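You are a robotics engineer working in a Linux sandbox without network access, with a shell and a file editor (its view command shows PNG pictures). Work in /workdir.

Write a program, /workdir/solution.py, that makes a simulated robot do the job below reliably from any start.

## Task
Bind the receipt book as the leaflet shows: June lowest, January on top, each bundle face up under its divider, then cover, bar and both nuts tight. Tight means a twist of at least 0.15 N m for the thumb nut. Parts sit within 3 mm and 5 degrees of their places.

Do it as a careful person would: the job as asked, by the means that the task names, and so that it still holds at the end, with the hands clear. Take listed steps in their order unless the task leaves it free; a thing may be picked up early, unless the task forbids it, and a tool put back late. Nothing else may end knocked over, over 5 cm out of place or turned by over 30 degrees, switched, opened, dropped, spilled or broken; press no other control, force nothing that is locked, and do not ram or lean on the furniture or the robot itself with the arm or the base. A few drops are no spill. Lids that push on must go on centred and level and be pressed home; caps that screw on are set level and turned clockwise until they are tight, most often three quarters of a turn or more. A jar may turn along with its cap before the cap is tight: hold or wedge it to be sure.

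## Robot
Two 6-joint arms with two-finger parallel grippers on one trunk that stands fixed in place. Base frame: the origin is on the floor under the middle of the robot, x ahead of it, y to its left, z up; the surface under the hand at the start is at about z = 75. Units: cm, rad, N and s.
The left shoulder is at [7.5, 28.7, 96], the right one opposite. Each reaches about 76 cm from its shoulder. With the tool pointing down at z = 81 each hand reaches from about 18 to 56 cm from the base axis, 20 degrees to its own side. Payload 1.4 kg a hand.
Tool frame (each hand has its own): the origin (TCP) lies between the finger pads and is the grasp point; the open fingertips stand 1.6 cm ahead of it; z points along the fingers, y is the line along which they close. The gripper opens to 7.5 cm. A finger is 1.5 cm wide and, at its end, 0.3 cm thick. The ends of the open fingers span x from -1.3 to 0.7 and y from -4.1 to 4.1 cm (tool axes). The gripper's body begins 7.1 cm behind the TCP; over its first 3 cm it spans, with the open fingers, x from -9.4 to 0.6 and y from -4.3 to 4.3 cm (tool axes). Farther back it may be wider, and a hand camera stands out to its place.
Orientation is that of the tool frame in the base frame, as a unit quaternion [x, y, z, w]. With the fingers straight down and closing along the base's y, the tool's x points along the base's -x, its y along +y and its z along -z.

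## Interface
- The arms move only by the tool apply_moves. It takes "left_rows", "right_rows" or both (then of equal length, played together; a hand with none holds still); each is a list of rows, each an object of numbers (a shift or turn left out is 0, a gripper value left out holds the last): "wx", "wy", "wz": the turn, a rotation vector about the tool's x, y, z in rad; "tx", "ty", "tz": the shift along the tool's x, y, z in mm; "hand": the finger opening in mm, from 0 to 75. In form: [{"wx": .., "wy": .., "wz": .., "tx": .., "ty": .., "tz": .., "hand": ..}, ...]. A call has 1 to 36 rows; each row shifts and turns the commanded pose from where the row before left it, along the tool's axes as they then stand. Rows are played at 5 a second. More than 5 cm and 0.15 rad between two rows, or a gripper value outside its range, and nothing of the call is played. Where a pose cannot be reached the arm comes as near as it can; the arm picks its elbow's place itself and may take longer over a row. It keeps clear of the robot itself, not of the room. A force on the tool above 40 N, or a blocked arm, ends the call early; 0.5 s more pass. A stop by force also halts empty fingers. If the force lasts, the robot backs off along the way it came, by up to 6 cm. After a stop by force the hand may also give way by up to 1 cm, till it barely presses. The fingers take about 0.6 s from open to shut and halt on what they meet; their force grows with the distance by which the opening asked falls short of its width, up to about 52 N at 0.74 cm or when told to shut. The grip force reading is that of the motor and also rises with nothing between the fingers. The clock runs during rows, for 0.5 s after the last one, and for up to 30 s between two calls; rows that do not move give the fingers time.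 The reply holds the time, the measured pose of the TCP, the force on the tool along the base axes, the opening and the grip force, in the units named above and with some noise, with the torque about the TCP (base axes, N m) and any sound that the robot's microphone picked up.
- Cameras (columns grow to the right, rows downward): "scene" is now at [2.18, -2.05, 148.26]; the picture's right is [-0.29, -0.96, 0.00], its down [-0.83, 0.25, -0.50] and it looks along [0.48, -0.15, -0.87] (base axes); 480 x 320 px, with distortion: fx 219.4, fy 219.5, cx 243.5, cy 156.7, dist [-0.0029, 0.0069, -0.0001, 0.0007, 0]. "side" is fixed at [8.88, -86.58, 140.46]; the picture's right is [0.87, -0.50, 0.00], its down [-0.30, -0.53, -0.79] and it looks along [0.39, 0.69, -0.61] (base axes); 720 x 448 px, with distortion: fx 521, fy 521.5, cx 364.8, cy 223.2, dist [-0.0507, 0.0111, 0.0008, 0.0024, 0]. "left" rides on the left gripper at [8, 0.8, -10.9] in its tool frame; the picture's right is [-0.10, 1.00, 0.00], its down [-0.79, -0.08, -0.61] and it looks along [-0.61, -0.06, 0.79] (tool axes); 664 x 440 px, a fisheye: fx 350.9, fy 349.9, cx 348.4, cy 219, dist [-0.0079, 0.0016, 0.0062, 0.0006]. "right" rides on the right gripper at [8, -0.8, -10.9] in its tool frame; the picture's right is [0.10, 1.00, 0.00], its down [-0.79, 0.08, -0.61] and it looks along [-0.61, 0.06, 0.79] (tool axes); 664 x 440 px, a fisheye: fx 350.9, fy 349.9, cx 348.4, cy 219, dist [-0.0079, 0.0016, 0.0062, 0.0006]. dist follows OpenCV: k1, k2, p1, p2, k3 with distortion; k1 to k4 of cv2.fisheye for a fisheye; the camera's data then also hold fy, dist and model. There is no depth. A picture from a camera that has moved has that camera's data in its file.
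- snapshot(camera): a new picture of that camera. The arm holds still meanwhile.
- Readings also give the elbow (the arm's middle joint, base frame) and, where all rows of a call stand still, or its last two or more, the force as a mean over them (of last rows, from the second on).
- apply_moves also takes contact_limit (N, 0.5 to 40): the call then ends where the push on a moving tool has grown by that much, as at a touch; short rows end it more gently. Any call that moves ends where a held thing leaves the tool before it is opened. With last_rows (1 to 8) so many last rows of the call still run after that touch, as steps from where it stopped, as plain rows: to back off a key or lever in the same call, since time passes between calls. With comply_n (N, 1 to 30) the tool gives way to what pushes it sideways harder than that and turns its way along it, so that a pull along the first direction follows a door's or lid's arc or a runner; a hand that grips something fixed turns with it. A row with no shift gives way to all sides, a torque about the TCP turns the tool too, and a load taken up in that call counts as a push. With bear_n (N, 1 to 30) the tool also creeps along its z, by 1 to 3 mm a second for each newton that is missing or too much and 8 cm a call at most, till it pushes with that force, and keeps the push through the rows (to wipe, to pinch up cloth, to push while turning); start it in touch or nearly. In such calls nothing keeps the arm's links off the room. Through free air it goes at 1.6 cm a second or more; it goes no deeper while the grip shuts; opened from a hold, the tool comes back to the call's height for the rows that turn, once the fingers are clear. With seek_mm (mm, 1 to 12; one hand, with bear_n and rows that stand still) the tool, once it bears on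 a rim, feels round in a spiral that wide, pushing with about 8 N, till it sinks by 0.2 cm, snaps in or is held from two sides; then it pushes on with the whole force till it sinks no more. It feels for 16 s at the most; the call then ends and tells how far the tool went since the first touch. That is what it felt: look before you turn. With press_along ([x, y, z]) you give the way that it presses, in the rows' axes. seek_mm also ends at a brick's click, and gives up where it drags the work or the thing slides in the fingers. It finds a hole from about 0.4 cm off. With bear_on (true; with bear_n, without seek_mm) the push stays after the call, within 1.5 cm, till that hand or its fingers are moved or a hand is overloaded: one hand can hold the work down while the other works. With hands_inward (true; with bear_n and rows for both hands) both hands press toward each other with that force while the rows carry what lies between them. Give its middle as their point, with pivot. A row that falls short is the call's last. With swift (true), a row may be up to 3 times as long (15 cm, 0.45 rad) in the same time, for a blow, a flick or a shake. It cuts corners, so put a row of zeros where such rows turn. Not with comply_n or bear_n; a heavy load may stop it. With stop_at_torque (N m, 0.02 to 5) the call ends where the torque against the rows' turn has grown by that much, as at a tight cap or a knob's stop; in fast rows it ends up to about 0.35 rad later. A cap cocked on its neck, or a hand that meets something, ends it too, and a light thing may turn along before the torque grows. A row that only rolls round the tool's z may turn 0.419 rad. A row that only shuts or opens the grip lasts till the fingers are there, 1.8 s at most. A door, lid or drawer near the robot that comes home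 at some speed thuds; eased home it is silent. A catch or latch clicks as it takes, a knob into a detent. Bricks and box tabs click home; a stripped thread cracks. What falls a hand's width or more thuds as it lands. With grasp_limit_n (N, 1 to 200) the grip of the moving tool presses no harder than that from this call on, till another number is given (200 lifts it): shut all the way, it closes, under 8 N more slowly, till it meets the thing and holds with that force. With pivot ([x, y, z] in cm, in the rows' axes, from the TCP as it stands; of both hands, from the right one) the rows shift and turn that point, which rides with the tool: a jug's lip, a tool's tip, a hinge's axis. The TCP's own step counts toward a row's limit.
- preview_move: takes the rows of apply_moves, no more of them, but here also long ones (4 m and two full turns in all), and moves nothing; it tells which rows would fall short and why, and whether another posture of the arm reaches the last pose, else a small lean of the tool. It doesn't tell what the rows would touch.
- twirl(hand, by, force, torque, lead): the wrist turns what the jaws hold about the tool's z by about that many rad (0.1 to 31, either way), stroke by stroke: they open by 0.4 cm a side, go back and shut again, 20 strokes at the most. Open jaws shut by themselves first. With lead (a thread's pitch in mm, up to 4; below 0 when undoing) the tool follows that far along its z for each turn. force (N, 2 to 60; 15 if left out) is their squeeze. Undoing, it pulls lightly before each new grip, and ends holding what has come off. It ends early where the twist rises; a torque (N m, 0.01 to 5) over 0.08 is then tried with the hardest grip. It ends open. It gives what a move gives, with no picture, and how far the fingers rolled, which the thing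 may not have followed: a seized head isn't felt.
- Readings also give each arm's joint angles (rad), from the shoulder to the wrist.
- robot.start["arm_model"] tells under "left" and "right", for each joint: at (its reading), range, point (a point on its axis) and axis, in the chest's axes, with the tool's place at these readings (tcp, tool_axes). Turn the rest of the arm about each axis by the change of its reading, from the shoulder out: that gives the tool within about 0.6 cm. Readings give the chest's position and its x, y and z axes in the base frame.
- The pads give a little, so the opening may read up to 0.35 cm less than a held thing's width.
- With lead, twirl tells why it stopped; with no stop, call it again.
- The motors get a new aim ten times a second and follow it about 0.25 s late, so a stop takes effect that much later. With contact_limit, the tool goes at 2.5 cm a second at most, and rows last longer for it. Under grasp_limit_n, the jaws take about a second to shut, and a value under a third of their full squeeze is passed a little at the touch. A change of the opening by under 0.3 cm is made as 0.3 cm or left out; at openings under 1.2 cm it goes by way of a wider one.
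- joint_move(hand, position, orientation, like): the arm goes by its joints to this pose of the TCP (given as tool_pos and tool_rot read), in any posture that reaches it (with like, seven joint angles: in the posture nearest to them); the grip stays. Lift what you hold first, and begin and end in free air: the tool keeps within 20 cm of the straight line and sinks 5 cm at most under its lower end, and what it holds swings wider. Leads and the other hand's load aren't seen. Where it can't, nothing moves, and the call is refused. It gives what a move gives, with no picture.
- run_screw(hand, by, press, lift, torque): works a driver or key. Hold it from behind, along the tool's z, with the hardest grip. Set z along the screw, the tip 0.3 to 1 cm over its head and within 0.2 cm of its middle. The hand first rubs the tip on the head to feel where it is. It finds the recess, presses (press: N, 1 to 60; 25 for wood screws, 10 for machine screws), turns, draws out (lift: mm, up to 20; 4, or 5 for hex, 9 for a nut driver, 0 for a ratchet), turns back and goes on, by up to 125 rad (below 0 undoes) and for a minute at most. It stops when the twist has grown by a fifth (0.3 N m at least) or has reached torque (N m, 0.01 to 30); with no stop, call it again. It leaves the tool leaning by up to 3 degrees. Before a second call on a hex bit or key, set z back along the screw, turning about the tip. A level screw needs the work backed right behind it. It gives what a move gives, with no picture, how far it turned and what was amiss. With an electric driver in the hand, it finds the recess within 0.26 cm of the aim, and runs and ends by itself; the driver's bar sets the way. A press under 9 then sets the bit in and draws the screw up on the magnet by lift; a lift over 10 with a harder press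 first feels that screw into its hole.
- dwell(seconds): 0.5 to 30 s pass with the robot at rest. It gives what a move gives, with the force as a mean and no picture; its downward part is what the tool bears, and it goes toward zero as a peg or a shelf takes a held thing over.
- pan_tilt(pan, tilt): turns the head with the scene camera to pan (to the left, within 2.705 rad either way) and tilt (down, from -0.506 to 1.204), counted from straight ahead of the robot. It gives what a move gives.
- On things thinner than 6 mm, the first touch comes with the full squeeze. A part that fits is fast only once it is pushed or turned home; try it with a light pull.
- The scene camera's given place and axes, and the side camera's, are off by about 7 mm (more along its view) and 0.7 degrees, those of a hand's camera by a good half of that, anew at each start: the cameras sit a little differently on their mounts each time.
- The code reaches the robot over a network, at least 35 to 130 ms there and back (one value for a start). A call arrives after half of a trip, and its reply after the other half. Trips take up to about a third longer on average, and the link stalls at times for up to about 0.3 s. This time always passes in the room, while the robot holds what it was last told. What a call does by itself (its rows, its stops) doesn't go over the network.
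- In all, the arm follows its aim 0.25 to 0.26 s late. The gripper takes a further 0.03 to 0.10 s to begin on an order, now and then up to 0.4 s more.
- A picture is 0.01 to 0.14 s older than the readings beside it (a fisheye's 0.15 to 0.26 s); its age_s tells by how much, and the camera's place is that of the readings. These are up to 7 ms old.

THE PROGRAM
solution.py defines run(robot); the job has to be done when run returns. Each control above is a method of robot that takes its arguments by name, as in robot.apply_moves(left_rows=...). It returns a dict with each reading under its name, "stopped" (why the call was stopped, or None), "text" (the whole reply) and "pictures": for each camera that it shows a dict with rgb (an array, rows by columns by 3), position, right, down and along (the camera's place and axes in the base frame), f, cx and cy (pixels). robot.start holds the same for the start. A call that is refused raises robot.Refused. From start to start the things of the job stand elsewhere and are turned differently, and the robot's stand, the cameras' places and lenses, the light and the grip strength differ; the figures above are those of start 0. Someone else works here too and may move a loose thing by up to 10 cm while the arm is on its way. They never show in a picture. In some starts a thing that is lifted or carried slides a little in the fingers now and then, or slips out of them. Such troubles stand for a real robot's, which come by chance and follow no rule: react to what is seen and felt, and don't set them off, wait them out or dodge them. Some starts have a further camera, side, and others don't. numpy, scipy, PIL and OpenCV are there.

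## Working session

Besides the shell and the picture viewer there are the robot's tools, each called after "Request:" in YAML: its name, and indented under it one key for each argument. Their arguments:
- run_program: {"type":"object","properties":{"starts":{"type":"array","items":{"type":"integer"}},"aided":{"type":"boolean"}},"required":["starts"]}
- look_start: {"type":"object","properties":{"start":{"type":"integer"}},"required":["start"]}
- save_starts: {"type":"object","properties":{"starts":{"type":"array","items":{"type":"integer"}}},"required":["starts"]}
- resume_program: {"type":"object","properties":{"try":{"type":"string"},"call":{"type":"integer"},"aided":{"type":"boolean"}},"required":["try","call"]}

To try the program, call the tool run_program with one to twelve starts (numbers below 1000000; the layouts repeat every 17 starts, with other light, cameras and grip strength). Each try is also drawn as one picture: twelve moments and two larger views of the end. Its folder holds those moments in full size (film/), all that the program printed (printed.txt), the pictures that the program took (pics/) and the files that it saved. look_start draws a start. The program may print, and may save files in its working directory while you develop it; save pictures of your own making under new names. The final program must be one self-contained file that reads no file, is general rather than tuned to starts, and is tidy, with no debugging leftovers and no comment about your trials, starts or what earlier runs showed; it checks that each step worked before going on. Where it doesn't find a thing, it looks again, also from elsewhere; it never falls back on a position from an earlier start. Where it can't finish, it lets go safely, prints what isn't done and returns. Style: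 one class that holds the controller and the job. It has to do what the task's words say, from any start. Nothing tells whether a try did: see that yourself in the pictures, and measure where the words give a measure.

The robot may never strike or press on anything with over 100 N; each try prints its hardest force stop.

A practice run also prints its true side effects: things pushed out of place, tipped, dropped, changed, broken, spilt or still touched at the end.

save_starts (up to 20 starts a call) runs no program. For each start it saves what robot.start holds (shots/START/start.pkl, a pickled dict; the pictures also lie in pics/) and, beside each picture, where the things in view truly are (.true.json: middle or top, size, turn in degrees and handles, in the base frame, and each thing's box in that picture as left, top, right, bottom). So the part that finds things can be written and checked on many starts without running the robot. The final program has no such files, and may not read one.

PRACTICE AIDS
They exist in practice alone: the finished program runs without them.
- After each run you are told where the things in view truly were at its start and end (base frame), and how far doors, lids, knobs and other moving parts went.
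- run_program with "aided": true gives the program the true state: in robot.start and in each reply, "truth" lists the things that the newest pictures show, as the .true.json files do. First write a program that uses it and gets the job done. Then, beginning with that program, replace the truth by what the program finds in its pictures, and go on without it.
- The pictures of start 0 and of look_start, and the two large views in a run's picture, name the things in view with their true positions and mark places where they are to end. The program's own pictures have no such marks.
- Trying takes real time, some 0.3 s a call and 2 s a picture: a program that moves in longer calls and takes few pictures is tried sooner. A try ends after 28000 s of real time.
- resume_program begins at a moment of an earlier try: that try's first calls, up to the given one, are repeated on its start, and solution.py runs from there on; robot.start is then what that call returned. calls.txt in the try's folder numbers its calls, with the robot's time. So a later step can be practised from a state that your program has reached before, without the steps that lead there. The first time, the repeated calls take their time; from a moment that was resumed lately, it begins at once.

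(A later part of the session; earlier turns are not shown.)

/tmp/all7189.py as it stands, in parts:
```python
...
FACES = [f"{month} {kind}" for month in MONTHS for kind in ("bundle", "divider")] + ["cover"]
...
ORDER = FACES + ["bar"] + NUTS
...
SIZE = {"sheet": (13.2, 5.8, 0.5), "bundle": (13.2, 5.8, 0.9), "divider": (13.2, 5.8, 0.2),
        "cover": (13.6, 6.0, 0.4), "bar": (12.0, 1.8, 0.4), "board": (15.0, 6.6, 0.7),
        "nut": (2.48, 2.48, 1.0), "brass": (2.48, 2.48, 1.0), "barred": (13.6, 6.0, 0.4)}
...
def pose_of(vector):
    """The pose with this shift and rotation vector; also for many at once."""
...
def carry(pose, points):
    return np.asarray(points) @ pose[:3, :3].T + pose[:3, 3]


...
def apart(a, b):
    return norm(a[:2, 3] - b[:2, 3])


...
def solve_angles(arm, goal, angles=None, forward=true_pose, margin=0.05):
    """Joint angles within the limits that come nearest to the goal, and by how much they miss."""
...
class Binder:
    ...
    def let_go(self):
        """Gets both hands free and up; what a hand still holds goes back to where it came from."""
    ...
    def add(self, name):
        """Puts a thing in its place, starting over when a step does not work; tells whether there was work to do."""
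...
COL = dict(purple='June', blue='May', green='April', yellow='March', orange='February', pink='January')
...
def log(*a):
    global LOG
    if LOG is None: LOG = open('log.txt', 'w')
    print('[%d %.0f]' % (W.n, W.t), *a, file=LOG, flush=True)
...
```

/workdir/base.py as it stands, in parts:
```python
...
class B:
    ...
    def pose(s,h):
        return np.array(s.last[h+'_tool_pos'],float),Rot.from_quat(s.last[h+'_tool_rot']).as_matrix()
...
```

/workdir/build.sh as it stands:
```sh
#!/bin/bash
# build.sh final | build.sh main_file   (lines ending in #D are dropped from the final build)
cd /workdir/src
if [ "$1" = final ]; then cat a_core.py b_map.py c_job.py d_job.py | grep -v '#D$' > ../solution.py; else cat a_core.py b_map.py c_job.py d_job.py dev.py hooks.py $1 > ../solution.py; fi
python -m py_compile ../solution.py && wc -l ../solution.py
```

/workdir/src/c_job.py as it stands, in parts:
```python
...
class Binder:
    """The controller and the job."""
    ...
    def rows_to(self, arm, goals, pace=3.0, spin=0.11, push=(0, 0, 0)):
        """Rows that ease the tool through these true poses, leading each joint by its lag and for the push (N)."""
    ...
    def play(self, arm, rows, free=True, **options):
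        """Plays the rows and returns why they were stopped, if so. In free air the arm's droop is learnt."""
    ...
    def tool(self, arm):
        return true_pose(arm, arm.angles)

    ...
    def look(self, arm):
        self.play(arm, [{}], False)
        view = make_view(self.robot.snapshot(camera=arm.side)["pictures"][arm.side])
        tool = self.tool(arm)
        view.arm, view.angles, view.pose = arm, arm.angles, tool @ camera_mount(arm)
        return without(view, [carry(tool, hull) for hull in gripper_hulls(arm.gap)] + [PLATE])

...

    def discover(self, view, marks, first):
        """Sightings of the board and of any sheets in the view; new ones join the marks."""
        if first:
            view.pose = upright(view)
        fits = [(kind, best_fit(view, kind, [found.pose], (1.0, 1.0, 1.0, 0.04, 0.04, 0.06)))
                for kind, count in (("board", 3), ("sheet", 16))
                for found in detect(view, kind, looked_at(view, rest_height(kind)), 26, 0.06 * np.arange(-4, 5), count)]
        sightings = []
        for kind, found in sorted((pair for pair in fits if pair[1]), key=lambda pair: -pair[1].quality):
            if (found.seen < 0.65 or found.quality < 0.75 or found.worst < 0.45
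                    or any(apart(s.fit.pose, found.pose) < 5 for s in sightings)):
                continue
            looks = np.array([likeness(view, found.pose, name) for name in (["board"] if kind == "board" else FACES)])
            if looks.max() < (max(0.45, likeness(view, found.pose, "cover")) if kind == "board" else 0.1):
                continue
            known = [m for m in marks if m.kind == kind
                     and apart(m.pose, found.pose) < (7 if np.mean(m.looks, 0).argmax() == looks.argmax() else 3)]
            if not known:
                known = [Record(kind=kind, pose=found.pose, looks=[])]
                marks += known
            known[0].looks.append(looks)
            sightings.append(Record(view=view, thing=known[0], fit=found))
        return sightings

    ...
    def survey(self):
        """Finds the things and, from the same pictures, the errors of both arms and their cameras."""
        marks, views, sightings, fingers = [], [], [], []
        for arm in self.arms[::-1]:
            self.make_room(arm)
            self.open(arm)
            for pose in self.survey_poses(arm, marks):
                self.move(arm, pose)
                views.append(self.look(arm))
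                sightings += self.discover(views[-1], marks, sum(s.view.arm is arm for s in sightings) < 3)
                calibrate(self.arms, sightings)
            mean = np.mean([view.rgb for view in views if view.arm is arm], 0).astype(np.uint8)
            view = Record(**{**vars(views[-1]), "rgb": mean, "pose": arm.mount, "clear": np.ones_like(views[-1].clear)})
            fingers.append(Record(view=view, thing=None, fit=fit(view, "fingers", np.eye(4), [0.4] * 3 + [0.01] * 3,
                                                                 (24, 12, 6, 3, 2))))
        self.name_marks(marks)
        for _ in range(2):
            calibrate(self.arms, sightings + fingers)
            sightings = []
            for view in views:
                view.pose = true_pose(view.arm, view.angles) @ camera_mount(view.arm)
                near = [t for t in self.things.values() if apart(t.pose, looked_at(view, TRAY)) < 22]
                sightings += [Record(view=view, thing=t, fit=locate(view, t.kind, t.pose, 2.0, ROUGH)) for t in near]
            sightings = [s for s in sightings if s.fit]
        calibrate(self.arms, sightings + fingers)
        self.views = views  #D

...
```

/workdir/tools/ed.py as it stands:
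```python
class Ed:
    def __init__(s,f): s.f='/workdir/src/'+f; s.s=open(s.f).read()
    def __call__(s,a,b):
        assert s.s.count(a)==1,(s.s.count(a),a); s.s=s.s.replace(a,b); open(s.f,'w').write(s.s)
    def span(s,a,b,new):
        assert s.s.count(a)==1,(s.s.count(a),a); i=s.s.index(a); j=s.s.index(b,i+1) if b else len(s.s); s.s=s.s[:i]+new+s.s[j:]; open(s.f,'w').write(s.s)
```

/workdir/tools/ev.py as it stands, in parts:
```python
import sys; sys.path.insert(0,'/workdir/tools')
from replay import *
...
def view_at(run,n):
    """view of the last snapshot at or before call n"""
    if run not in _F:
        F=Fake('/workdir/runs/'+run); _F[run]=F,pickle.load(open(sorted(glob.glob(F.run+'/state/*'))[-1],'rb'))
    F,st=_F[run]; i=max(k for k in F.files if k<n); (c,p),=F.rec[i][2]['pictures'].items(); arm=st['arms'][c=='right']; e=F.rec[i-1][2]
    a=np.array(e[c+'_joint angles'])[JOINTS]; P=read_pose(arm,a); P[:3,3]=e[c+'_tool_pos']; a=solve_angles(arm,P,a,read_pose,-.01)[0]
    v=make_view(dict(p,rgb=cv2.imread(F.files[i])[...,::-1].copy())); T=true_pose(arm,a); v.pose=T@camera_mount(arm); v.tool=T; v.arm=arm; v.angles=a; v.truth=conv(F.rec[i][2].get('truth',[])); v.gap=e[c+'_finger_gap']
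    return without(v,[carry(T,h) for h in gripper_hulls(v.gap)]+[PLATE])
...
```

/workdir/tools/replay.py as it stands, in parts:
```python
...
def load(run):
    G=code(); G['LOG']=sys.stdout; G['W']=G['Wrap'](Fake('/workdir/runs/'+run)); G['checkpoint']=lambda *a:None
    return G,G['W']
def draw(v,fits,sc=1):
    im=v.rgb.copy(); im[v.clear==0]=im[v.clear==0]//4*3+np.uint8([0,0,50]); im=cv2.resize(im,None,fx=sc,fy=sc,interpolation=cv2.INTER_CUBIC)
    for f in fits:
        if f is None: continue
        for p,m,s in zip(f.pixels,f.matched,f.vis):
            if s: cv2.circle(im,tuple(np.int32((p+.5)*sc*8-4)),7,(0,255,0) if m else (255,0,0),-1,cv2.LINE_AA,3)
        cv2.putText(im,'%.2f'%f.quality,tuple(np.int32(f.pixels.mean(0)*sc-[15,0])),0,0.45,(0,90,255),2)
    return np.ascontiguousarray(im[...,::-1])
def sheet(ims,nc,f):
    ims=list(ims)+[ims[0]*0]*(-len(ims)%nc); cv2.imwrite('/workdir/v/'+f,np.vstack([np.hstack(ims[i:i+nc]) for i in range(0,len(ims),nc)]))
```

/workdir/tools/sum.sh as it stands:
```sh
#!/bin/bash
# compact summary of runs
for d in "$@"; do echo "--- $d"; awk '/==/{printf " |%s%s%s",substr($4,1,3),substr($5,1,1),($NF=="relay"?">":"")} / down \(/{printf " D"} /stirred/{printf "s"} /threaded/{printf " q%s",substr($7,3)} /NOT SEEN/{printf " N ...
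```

```bash
cd /workdir/tools && ls; cat > e6.py <<'E'
from ed import *
c=Ed('c_job.py')
c('''            if same:
                same[0].looks += mark.looks
            else:
                merged.append(mark)
''','''            if not same:
                merged.append(mark)
            elif same[0].kind == mark.kind:
                same[0].looks += mark.looks
''')
E
python e6.py; cat > s9.py <<'E'
import sys; sys.path.insert(0,'/workdir/tools')
from replay import *
run=sys.argv[1]
G,W=load(run); B=G['Binder']; ims=[]
def after(s,r,view,marks,first):
    ims.append(cv2.resize(draw(view,[x.fit for x in r]),None,fx=.5,fy=.5,interpolation=cv2.INTER_AREA)); print(view.arm.side,len(r),[(x.thing.kind[0],[id(m) for m in marks].index(id(x.thing))) for x in r])
G['hook']('discover',after)
def before(s,marks):
    for i,m in enumerate(marks): print(i,m.kind,m.pose[:3,3].round(1),len(m.looks),G['FACES'][np.mean(m.looks,0).argmax()] if m.kind=='sheet' else '',np.mean(m.looks,0).max().round(2))
G['hook']('name_marks',None,before)
W.r.rec.append(W.r.rec[-2])
b=B(W); b.survey()
for n,t in b.things.items(): print(n,t.pose[:3,3].round(1))
sheet(ims,4,'a.png')
E
python s9.py 019_start58
```

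```text
an1.py
an10.py
an2.py
an3.py
an4.py
an5.py
an6.py
an7.py
an8.py
an9.py
e1.py
e2.py
e3.py
e4.py
e5.py
ed.py
ev.py
lay.py
lay2.py
lint.py
mont.py
off.py
reach.py
replay.py
sum.sh
t1.py
t2.py
t3.py
t4.py
t5.py
t6.py
t7.py
t8.py
t9.py
txt.py
u1.py
u2.py
u3.py
u4.py
u5.py
u6.py
u7.py
u8.py
u9.py
vis0.py
w1.py
w2.py
w3.py
w4.py
w5.py
w6.py
w6a.py
x1.py
x2.py
x3.py
x4.py
x5.py
x6.py
x7.py
right 5 [('b', 0), ('s', 1), ('s', 2), ('s', 3), ('s', 4)]
right 4 [('s', 5), ('b', 0), ('s', 2), ('s', 3)]
right 4 [('b', 0), ('s', 2), ('s', 4), ('s', 3)]
right 5 [('s', 5), ('s', 6), ('s', 7), ('b', 0), ('s', 2)]
right 4 [('s', 8), ('b', 0), ('s', 9), ('s', 10)]
right 3 [('s', 3), ('s', 4), ('s', 2)]
right 5 [('b', 0), ('s', 2), ('s', 3), ('b', 11), ('s', 4)]
right 2 [('s', 9), ('s', 4)]
right 4 [('s', 6), ('s', 12), ('b', 0), ('s', 10)]
left 3 [('s', 6), ('s', 12), ('s', 13)]
left 5 [('s', 12), ('s', 6), ('s', 13), ('s', 9), ('b', 0)]
left 3 [('s', 13), ('s', 12), ('s', 6)]
left 5 [('b', 0), ('s', 6), ('s', 9), ('s', 2), ('s', 10)]
left 3 [('s', 7), ('s', 5), ('s', 14)]
left 3 [('s', 13), ('s', 12), ('s', 6)]
left 3 [('s', 6), ('s', 13), ('b', 0)]
left 3 [('s', 13), ('s', 12), ('s', 5)]
left 4 [('b', 0), ('s', 5), ('s', 2), ('s', 3)]
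0 board [36.3 -2.1 75.7] 11  0.89
1 sheet [ 40.  -40.1  77.6] 1 cover 0.94
2 sheet [ 40.3 -23.5  76.9] 8 June divider 0.85
3 sheet [ 40.3 -15.1  76.9] 6 February divider 0.85
4 sheet [ 40.3 -31.9  77. ] 5 April divider 0.89
5 sheet [23.6 10.2 77.6] 5 February bundle 0.93
6 sheet [40.1 18.5 77.6] 8 January bundle 0.71
7 sheet [23.7 18.7 77.6] 2 June bundle 0.9
8 sheet [ 23.8 -31.8  77.1] 1 March divider 0.87
9 sheet [ 23.9 -15.   77. ] 4 May divider 0.84
10 sheet [ 23.9 -23.4  77. ] 3 January divider 0.9
11 board [ 41.6 -41.9  75.7] 1  0.69
12 sheet [40.1 10.1 77.6] 6 May bundle 0.9
13 sheet [40.2 26.9 77.6] 6 March bundle 0.88
14 sheet [23.7 27.1 77.7] 1 April bundle 0.82
[56 73] left errors/spread [ 0.42 -0.37 -0.95 -0.97  0.6   0.59 -0.86  0.43 -0.68 -0.    0.13 -0.2  -0.56 -0.32 -0.31  1.01 -0.5  -0.14  0.32  1.39]
[56 73] right errors/spread [-0.39  0.48 -0.78  0.28 -0.39 -0.28 -0.96 -0.19  0.68  0.   -0.22 -0.38 -1.15 -0.3  -0.26  0.78  0.04  0.25 -0.21 -0.54]
[56 73] missing ['bar', 'far nut', 'near nut']
board [36.4 -2.1 75.7]
June divider [ 40.4 -23.4  76.9]
January bundle [40.2 18.5 77.6]
February divider [ 40.4 -15.   76.9]
May bundle [40.1 10.1 77.6]
March bundle [40.2 26.9 77.6]
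April divider [ 40.3 -31.9  76.9]
February bundle [23.7 10.3 77.6]
May divider [ 24.  -14.9  76.9]
January divider [ 23.9 -23.3  76.9]
June bundle [23.8 18.7 77.6]
cover [ 40.3 -40.3  77.1]
March divider [ 23.8 -31.8  76.9]
April bundle [23.8 27.  77.6]
```

View /workdir/v/a.png

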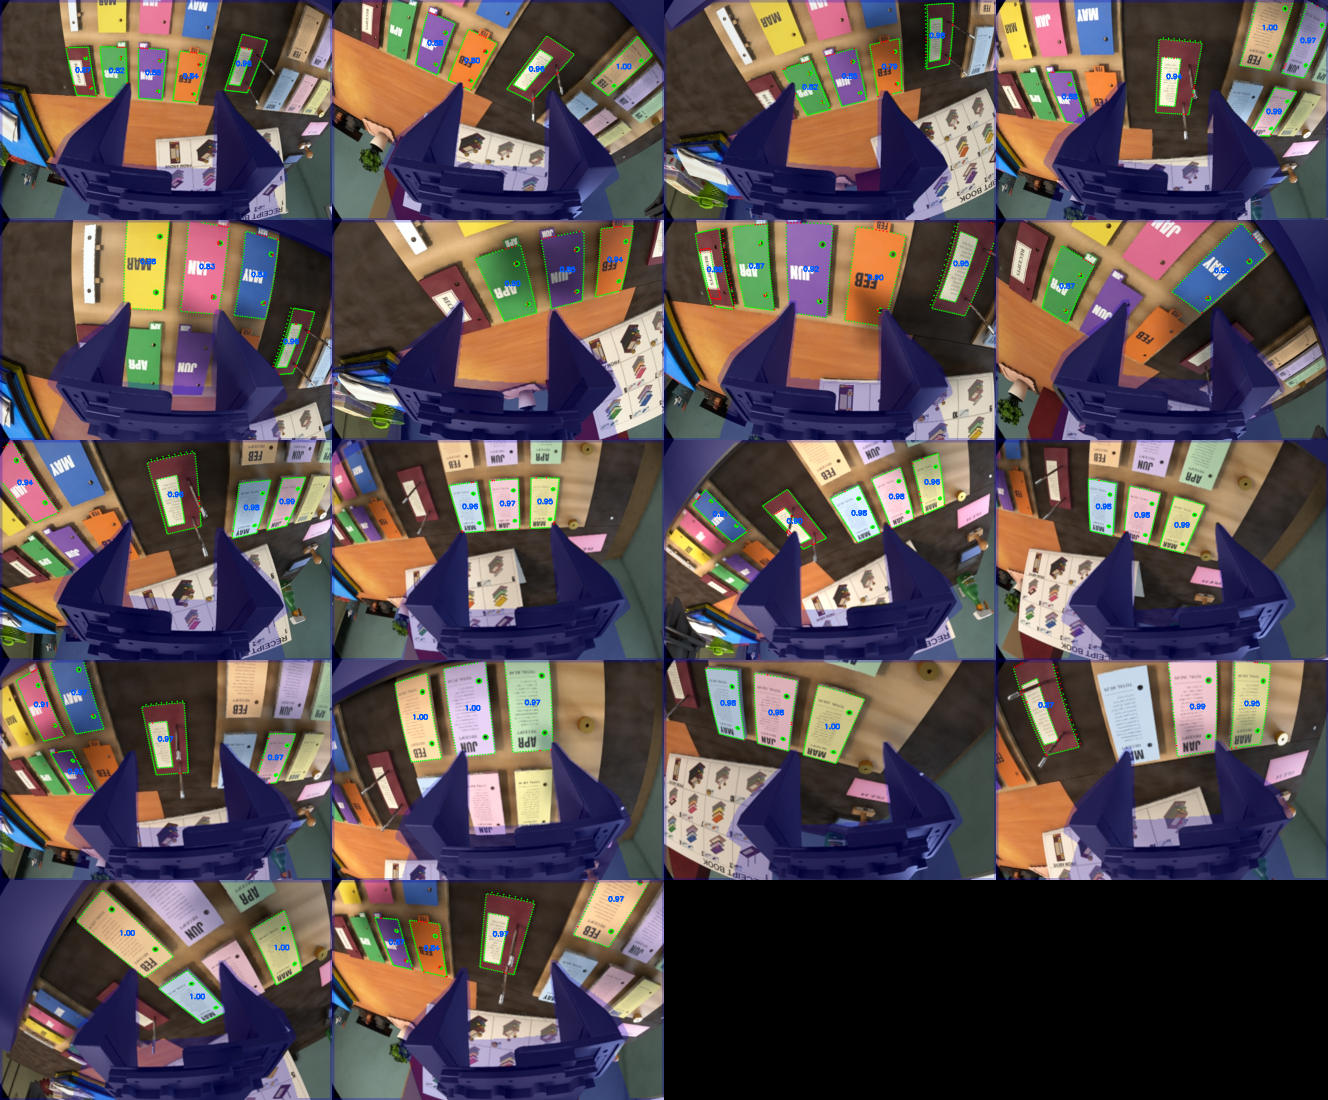

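```bash
cd /workdir/runs; grep -h "  !" 019_*/log.txt 018_*/log.txt | grep -v "torque grew" | cut -c1-220 | sed 's/^\[[0-9 ]*\]//' | sort | uniq -c | sort -rn | head -20; echo; grep -B3 -A4 "inspect False" 019_*/log.txt 018_*/log.txt | cut -c1-170; for d in 019_*; do ../tools/sum.sh $d | tail -1 | sed 's/.*barr//' ; done
```

```text
      4    ! apply_moves stopped in row 5 (right hand): the held thing left the tool; the commanded pose is now the measured one [('stopped in row 5 (right hand)', 'the held thing left the tool; the commanded pose is no
      3    ! apply_moves stopped in row 5 (left hand): the held thing left the tool; the commanded pose is now the measured one [('stopped in row 5 (left hand)', 'the held thing left the tool; the commanded pose is now 
      1    ! apply_moves stopped in row 5 (right hand): the held thing left the tool; the commanded pose is now the measured one [('stopped in row 5 (right hand)', 'the held thing left the tool; the commanded pose is now
      1    ! apply_moves stopped in row 11 (left hand): the held thing left the tool; the commanded pose is now the measured one [('stopped in row 11 (left hand)', 'the held thing left the tool; the commanded pose is no

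019_start52/log.txt-[637 815]    book right top q 0.86 w 0.67 posts q 0.00 w 0.00 top-in-book -1.2,-0.1,71.4mm 0.3,0.4,0.0deg | 504.5,-175.4,757.5mm 0.0,0.0,-0.6deg
019_start52/log.txt-[641 821]    searched far nut 512.1,192.7,766.2mm 0.0,0.0,0.0deg
019_start52/log.txt-[641 821] == far nut left lean 12 relay
019_start52/log.txt:[647 830]    inspect False 0.0,-0.0,0.0mm 0.0,0.0,0.0deg
019_start52/log.txt-[650 833]    searched far nut 450.1,167.5,766.4mm 0.0,0.0,0.0deg
019_start52/log.txt-[650 833] == far nut left lean 12 relay
019_start52/log.txt-[656 840]    inspect True -0.1,0.1,2.2mm 0.0,0.0,0.0deg q 0.78 tilt 0 z 76.86 []
019_start52/log.txt-[664 855]    shut 2.35 15.4
 D q65 se |farn Ds |turftttttttttttttttt!ttt!t!t se |nean D |turnttttttttttttttttttt!t!t |turf!t END1624]
 D q80 se |farn> |farn D <[696 far nut does not sit right in the fingers> |farn Dss D |turftttttttttttttttttt!t!t se |nean D |turnttttttttttttttttttt!t!t |turf!t END1712]
 D q70 se |farn Ds |turfttttttttttttttttt!tt!tt!t!t se |nean D |turntttttttttttttttttt!tt!t!t |turf!t END1580]
 D q75 se |farn Dss D |turftttttttttttttttttt!t!t se |nean D |turntttttttttttttttttt!t!t |turf!t END1569]
 D q70 se |farn> |farn D |turftttttttttttttttttt!t!t se |nean D |turnttttttttttttttttttt!t!t |turf!t END1550]
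 D q70 se |farn> |farn D |turfttttttttttttttttttt!tt!ttt!tt!t!t se |rigl |nean> |nean D |turntttttttttttttttttt!tt!t!t |turf!t END1785]
 D q75 se |farn> IF se |farn> |farn D |turfttttttttttttttttt!t!t se |nean> |nean D |turnttttttttttttttttttt!t!t |turf!t END1680]
 D q65 se |farn> |farn Dss Dss |turftttttttttttttttttt!t!t se |nean> |nean D |turnttttttttttttttttttt!t!t |turf!t END1482]
 ENDlog('END') ValueError: setting an array element with a sequence. The requested array has an inhomogeneous shape after 1 dimensions. The detected shape was (2,) + inhomogeneous part.
 D q70 se |farn D |turft!ttttttttttttttttt!tt!t!t se |nean D |turntttttttttttttttttt!tt!t!t |turf!t END1555]
 Ds q60 se |farn Dss |turftttttttttttttttttt!t!t se |nean D |turntttttttttttttttttt!tt!t!t |turf!t END1612]
 Dss D q60 se |farn> |farn <[660 post is not where it was> |farn D |turfttttttttttttttttt!tt!t!t se |rigl |nean> |nean D |turntttttttttttttttttt!t!t |turf!t END1739]
```

View /workdir/runs/019_start68/film.png

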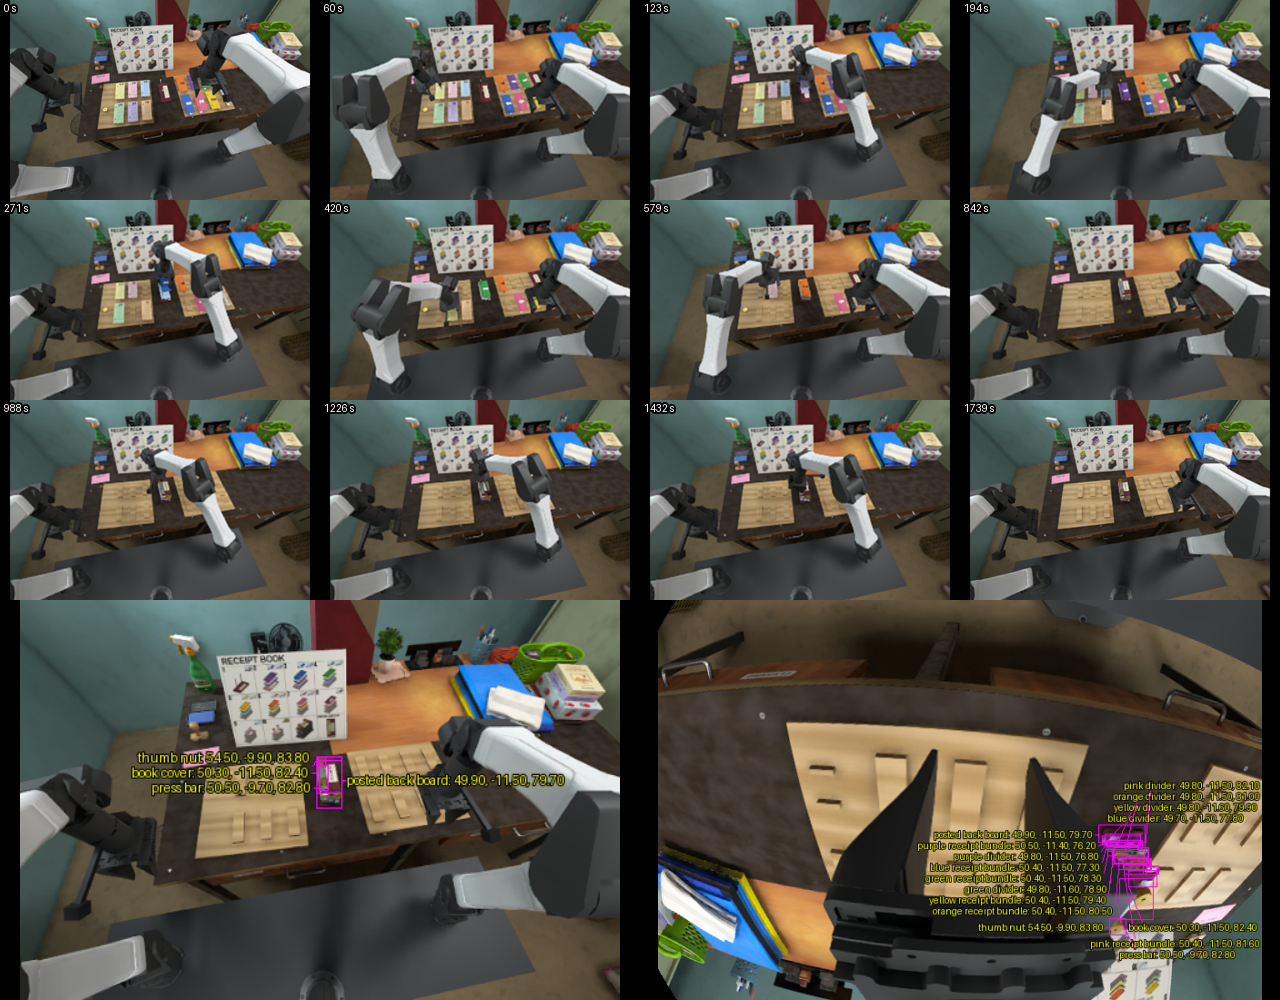

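```bash
cd /workdir/tools && cat > x7.py <<'E'
from ev import *
run='019_start52'
sheet([cv2.resize(view_at(run,n).rgb[...,::-1],None,fx=.6,fy=.6,interpolation=cv2.INTER_AREA) for n in (641,644,650)],3,'a.png')
E
python x7.py; cd ../runs; grep -h "inspect True" 019_*/log.txt 018_*/log.txt | awk '{split($5,a,","); if (a[1]^2+a[2]^2>64) print}' | cut -c1-110
```

```text
[816 1276]    inspect True 9.7,-11.2,-5.6mm 1.5,1.1,-1.9deg q 0.78 tilt 39 z 75.91 []
[825 1267]    inspect True 9.3,-11.1,-5.2mm 1.3,2.9,-1.7deg q 0.72 tilt 40 z 75.89 []
```

View /workdir/v/a.png

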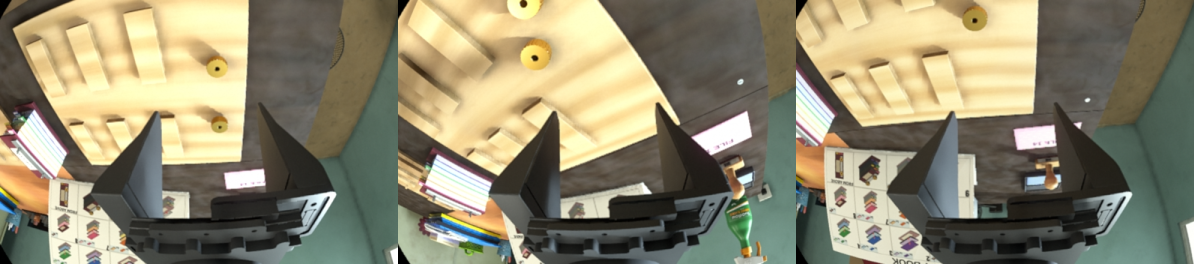

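```bash
cd /workdir/runs; for f in 0*/log.txt; do awk -v f=$f '/==/{last=$0} /  !.*left the tool|TROUBLE.*slipped/{print substr(f,1,11), substr(last,1,50), "->", $1,$2,$5,$6,$7,$8}' $f; done; cd ..; sed -n '/def recognise/,/def stack_height/p' src/d_job.py | head -5 >/dev/null
```

```text
009_start2/ [84 127] == June bundle right lean 12  -> [99 148] stopped in row 5
011_start13 [127 162] == May bundle left lean 16  -> [143 185] stopped in row 5
012_start13 [91 118] == June divider right lean 12  -> [120 157] stopped in row 10
012_start13 [322 389] == April divider right lean 12  -> [338 416] stopped in row 13
014_start1/ [458 569] == January bundle left lean 20 relay -> [470 589] stopped in row 5
014_start2/ [744 937] == far nut right lean 12  -> [755 954] stopped in row 5
015_start11 [56 72] == June bundle right lean 12  -> [85 130] stopped in row 11
015_start11 [385 483] == March divider right lean 8  -> [397 501] stopped in row 7
015_start25 [752 937] == far nut left lean 12  -> [768 963] stopped in row 13
015_start25 [975 1375] == near nut left lean 12  -> [988 1392] stopped in row 5
015_start3/ [56 73] == June bundle right lean 16  -> [71 116] stopped in row 5
015_start3/ [293 388] == April bundle left lean 12 relay -> [306 408] stopped in row 4
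015_start3/ [751 974] == far nut left lean 16 relay -> [764 994] stopped in row 10
015_start30 [669 815] == turn far nut right lean 28 1.05 -1.05 -> [731 955] stopped in row 2
018_start34 [56 68] == June bundle right lean 16  -> [71 110] stopped in row 5
018_start38 [452 541] == January bundle left lean 16  -> [467 562] stopped in row 5
018_start38 [549 655] == cover right lean 12  -> [560 672] stopped in row 5
018_start39 [583 690] == far nut left lean 16 relay -> [599 716] stopped in row 11
018_start46 [634 786] == far nut left lean 16 relay -> [649 809] stopped in row 5
018_start47 [593 701] == bar right lean 12  -> [605 722] stopped in row 5
018_start50 [471 578] == January divider right lean 20  -> [486 601] stopped in row 5
019_start44 [171 225] == May divider right lean 8  -> [182 240] stopped in row 5
019_start44 [225 290] == April bundle left lean 12 relay -> [238 308] stopped in row 5
```

```bash
cd /workdir
cat > src/m_drop.py <<'E'
def main(W):
    rng = np.random.default_rng(int(1000 * sum(W.start['left_force'] + W.start['right_tool_pos']) ** 2) % 100000 + SEED)
    s = Binder(W); todo = set()
    move, travel = Binder.move, Binder.travel
    def travel2(s, arm, goal):
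        s.drop = arm.holds is not None and arm.holds.name in todo and apart(s.tool(arm), goal) > 6
        travel(s, arm, goal)
    def move2(s, arm, *goals, **k):
        if not getattr(s, 'drop', False): return move(s, arm, *goals, **k)
        s.drop = False; t = arm.holds; todo.discard(t.name)
        rows = s.rows_to(arm, goals); n = int(rng.integers(2, len(rows) - 1)); rows = rows[:n + 2]
        rows[n - 1]['hand'] = 10 * SIZE[t.kind][1] + 9
        s.play(arm, rows, False)
        arm.command = s.cmd0
        for r in rows: arm.command = arm.command @ pose_of([r.get(a, 0) / 10 for a in ('tx', 'ty', 'tz')] + [r.get(a, 0) for a in ('wx', 'wy', 'wz')])
        arm.aim = solve_angles(arm, arm.command, arm.angles, read_pose, 0)[0] - arm.lag
        s.look(arm); log('DROP', t.name, n, 'hand', (inv(s.things['board'].pose) @ s.tool(arm))[:3, 3], 'true', raw(t.name))
        raise RuntimeError('injected')
    def move3(s, arm, *goals, **k):
        s.cmd0 = arm.command
        return move2(s, arm, *goals, **k)
    Binder.move, Binder.travel = move3, travel2
    s.survey()
    todo.update(n for n in ORDER if rng.random() < (0.3 if n in FACES[:-1] else 0.6)); log('todo', todo)
    fails = 0
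    Binder.tighten = lambda s, nut: s.let_go()
    for name in ORDER[:-1]:
        if fails and name not in FACES or fails > 1 or W.t > 1500: break
        try:
            s.add(name); s.done.append(name)
        except (RuntimeError, LookupError) as e:
            log('FAILED', name, e); fails += 1; s.let_go()
    log('END')
def raw(name):
    key = name.split()[-1]; col = [c for c, m in COL.items() if m in name]
    return [(q['centre'], q['yaw'], q['tilt']) for q in W.rec[-1][2].get('truth', []) if key in q['name'] and (not col or col[0] in q['name'])]
SEED = 0
E
./build.sh m_drop.py
```

```text
1587 ../solution.py
```

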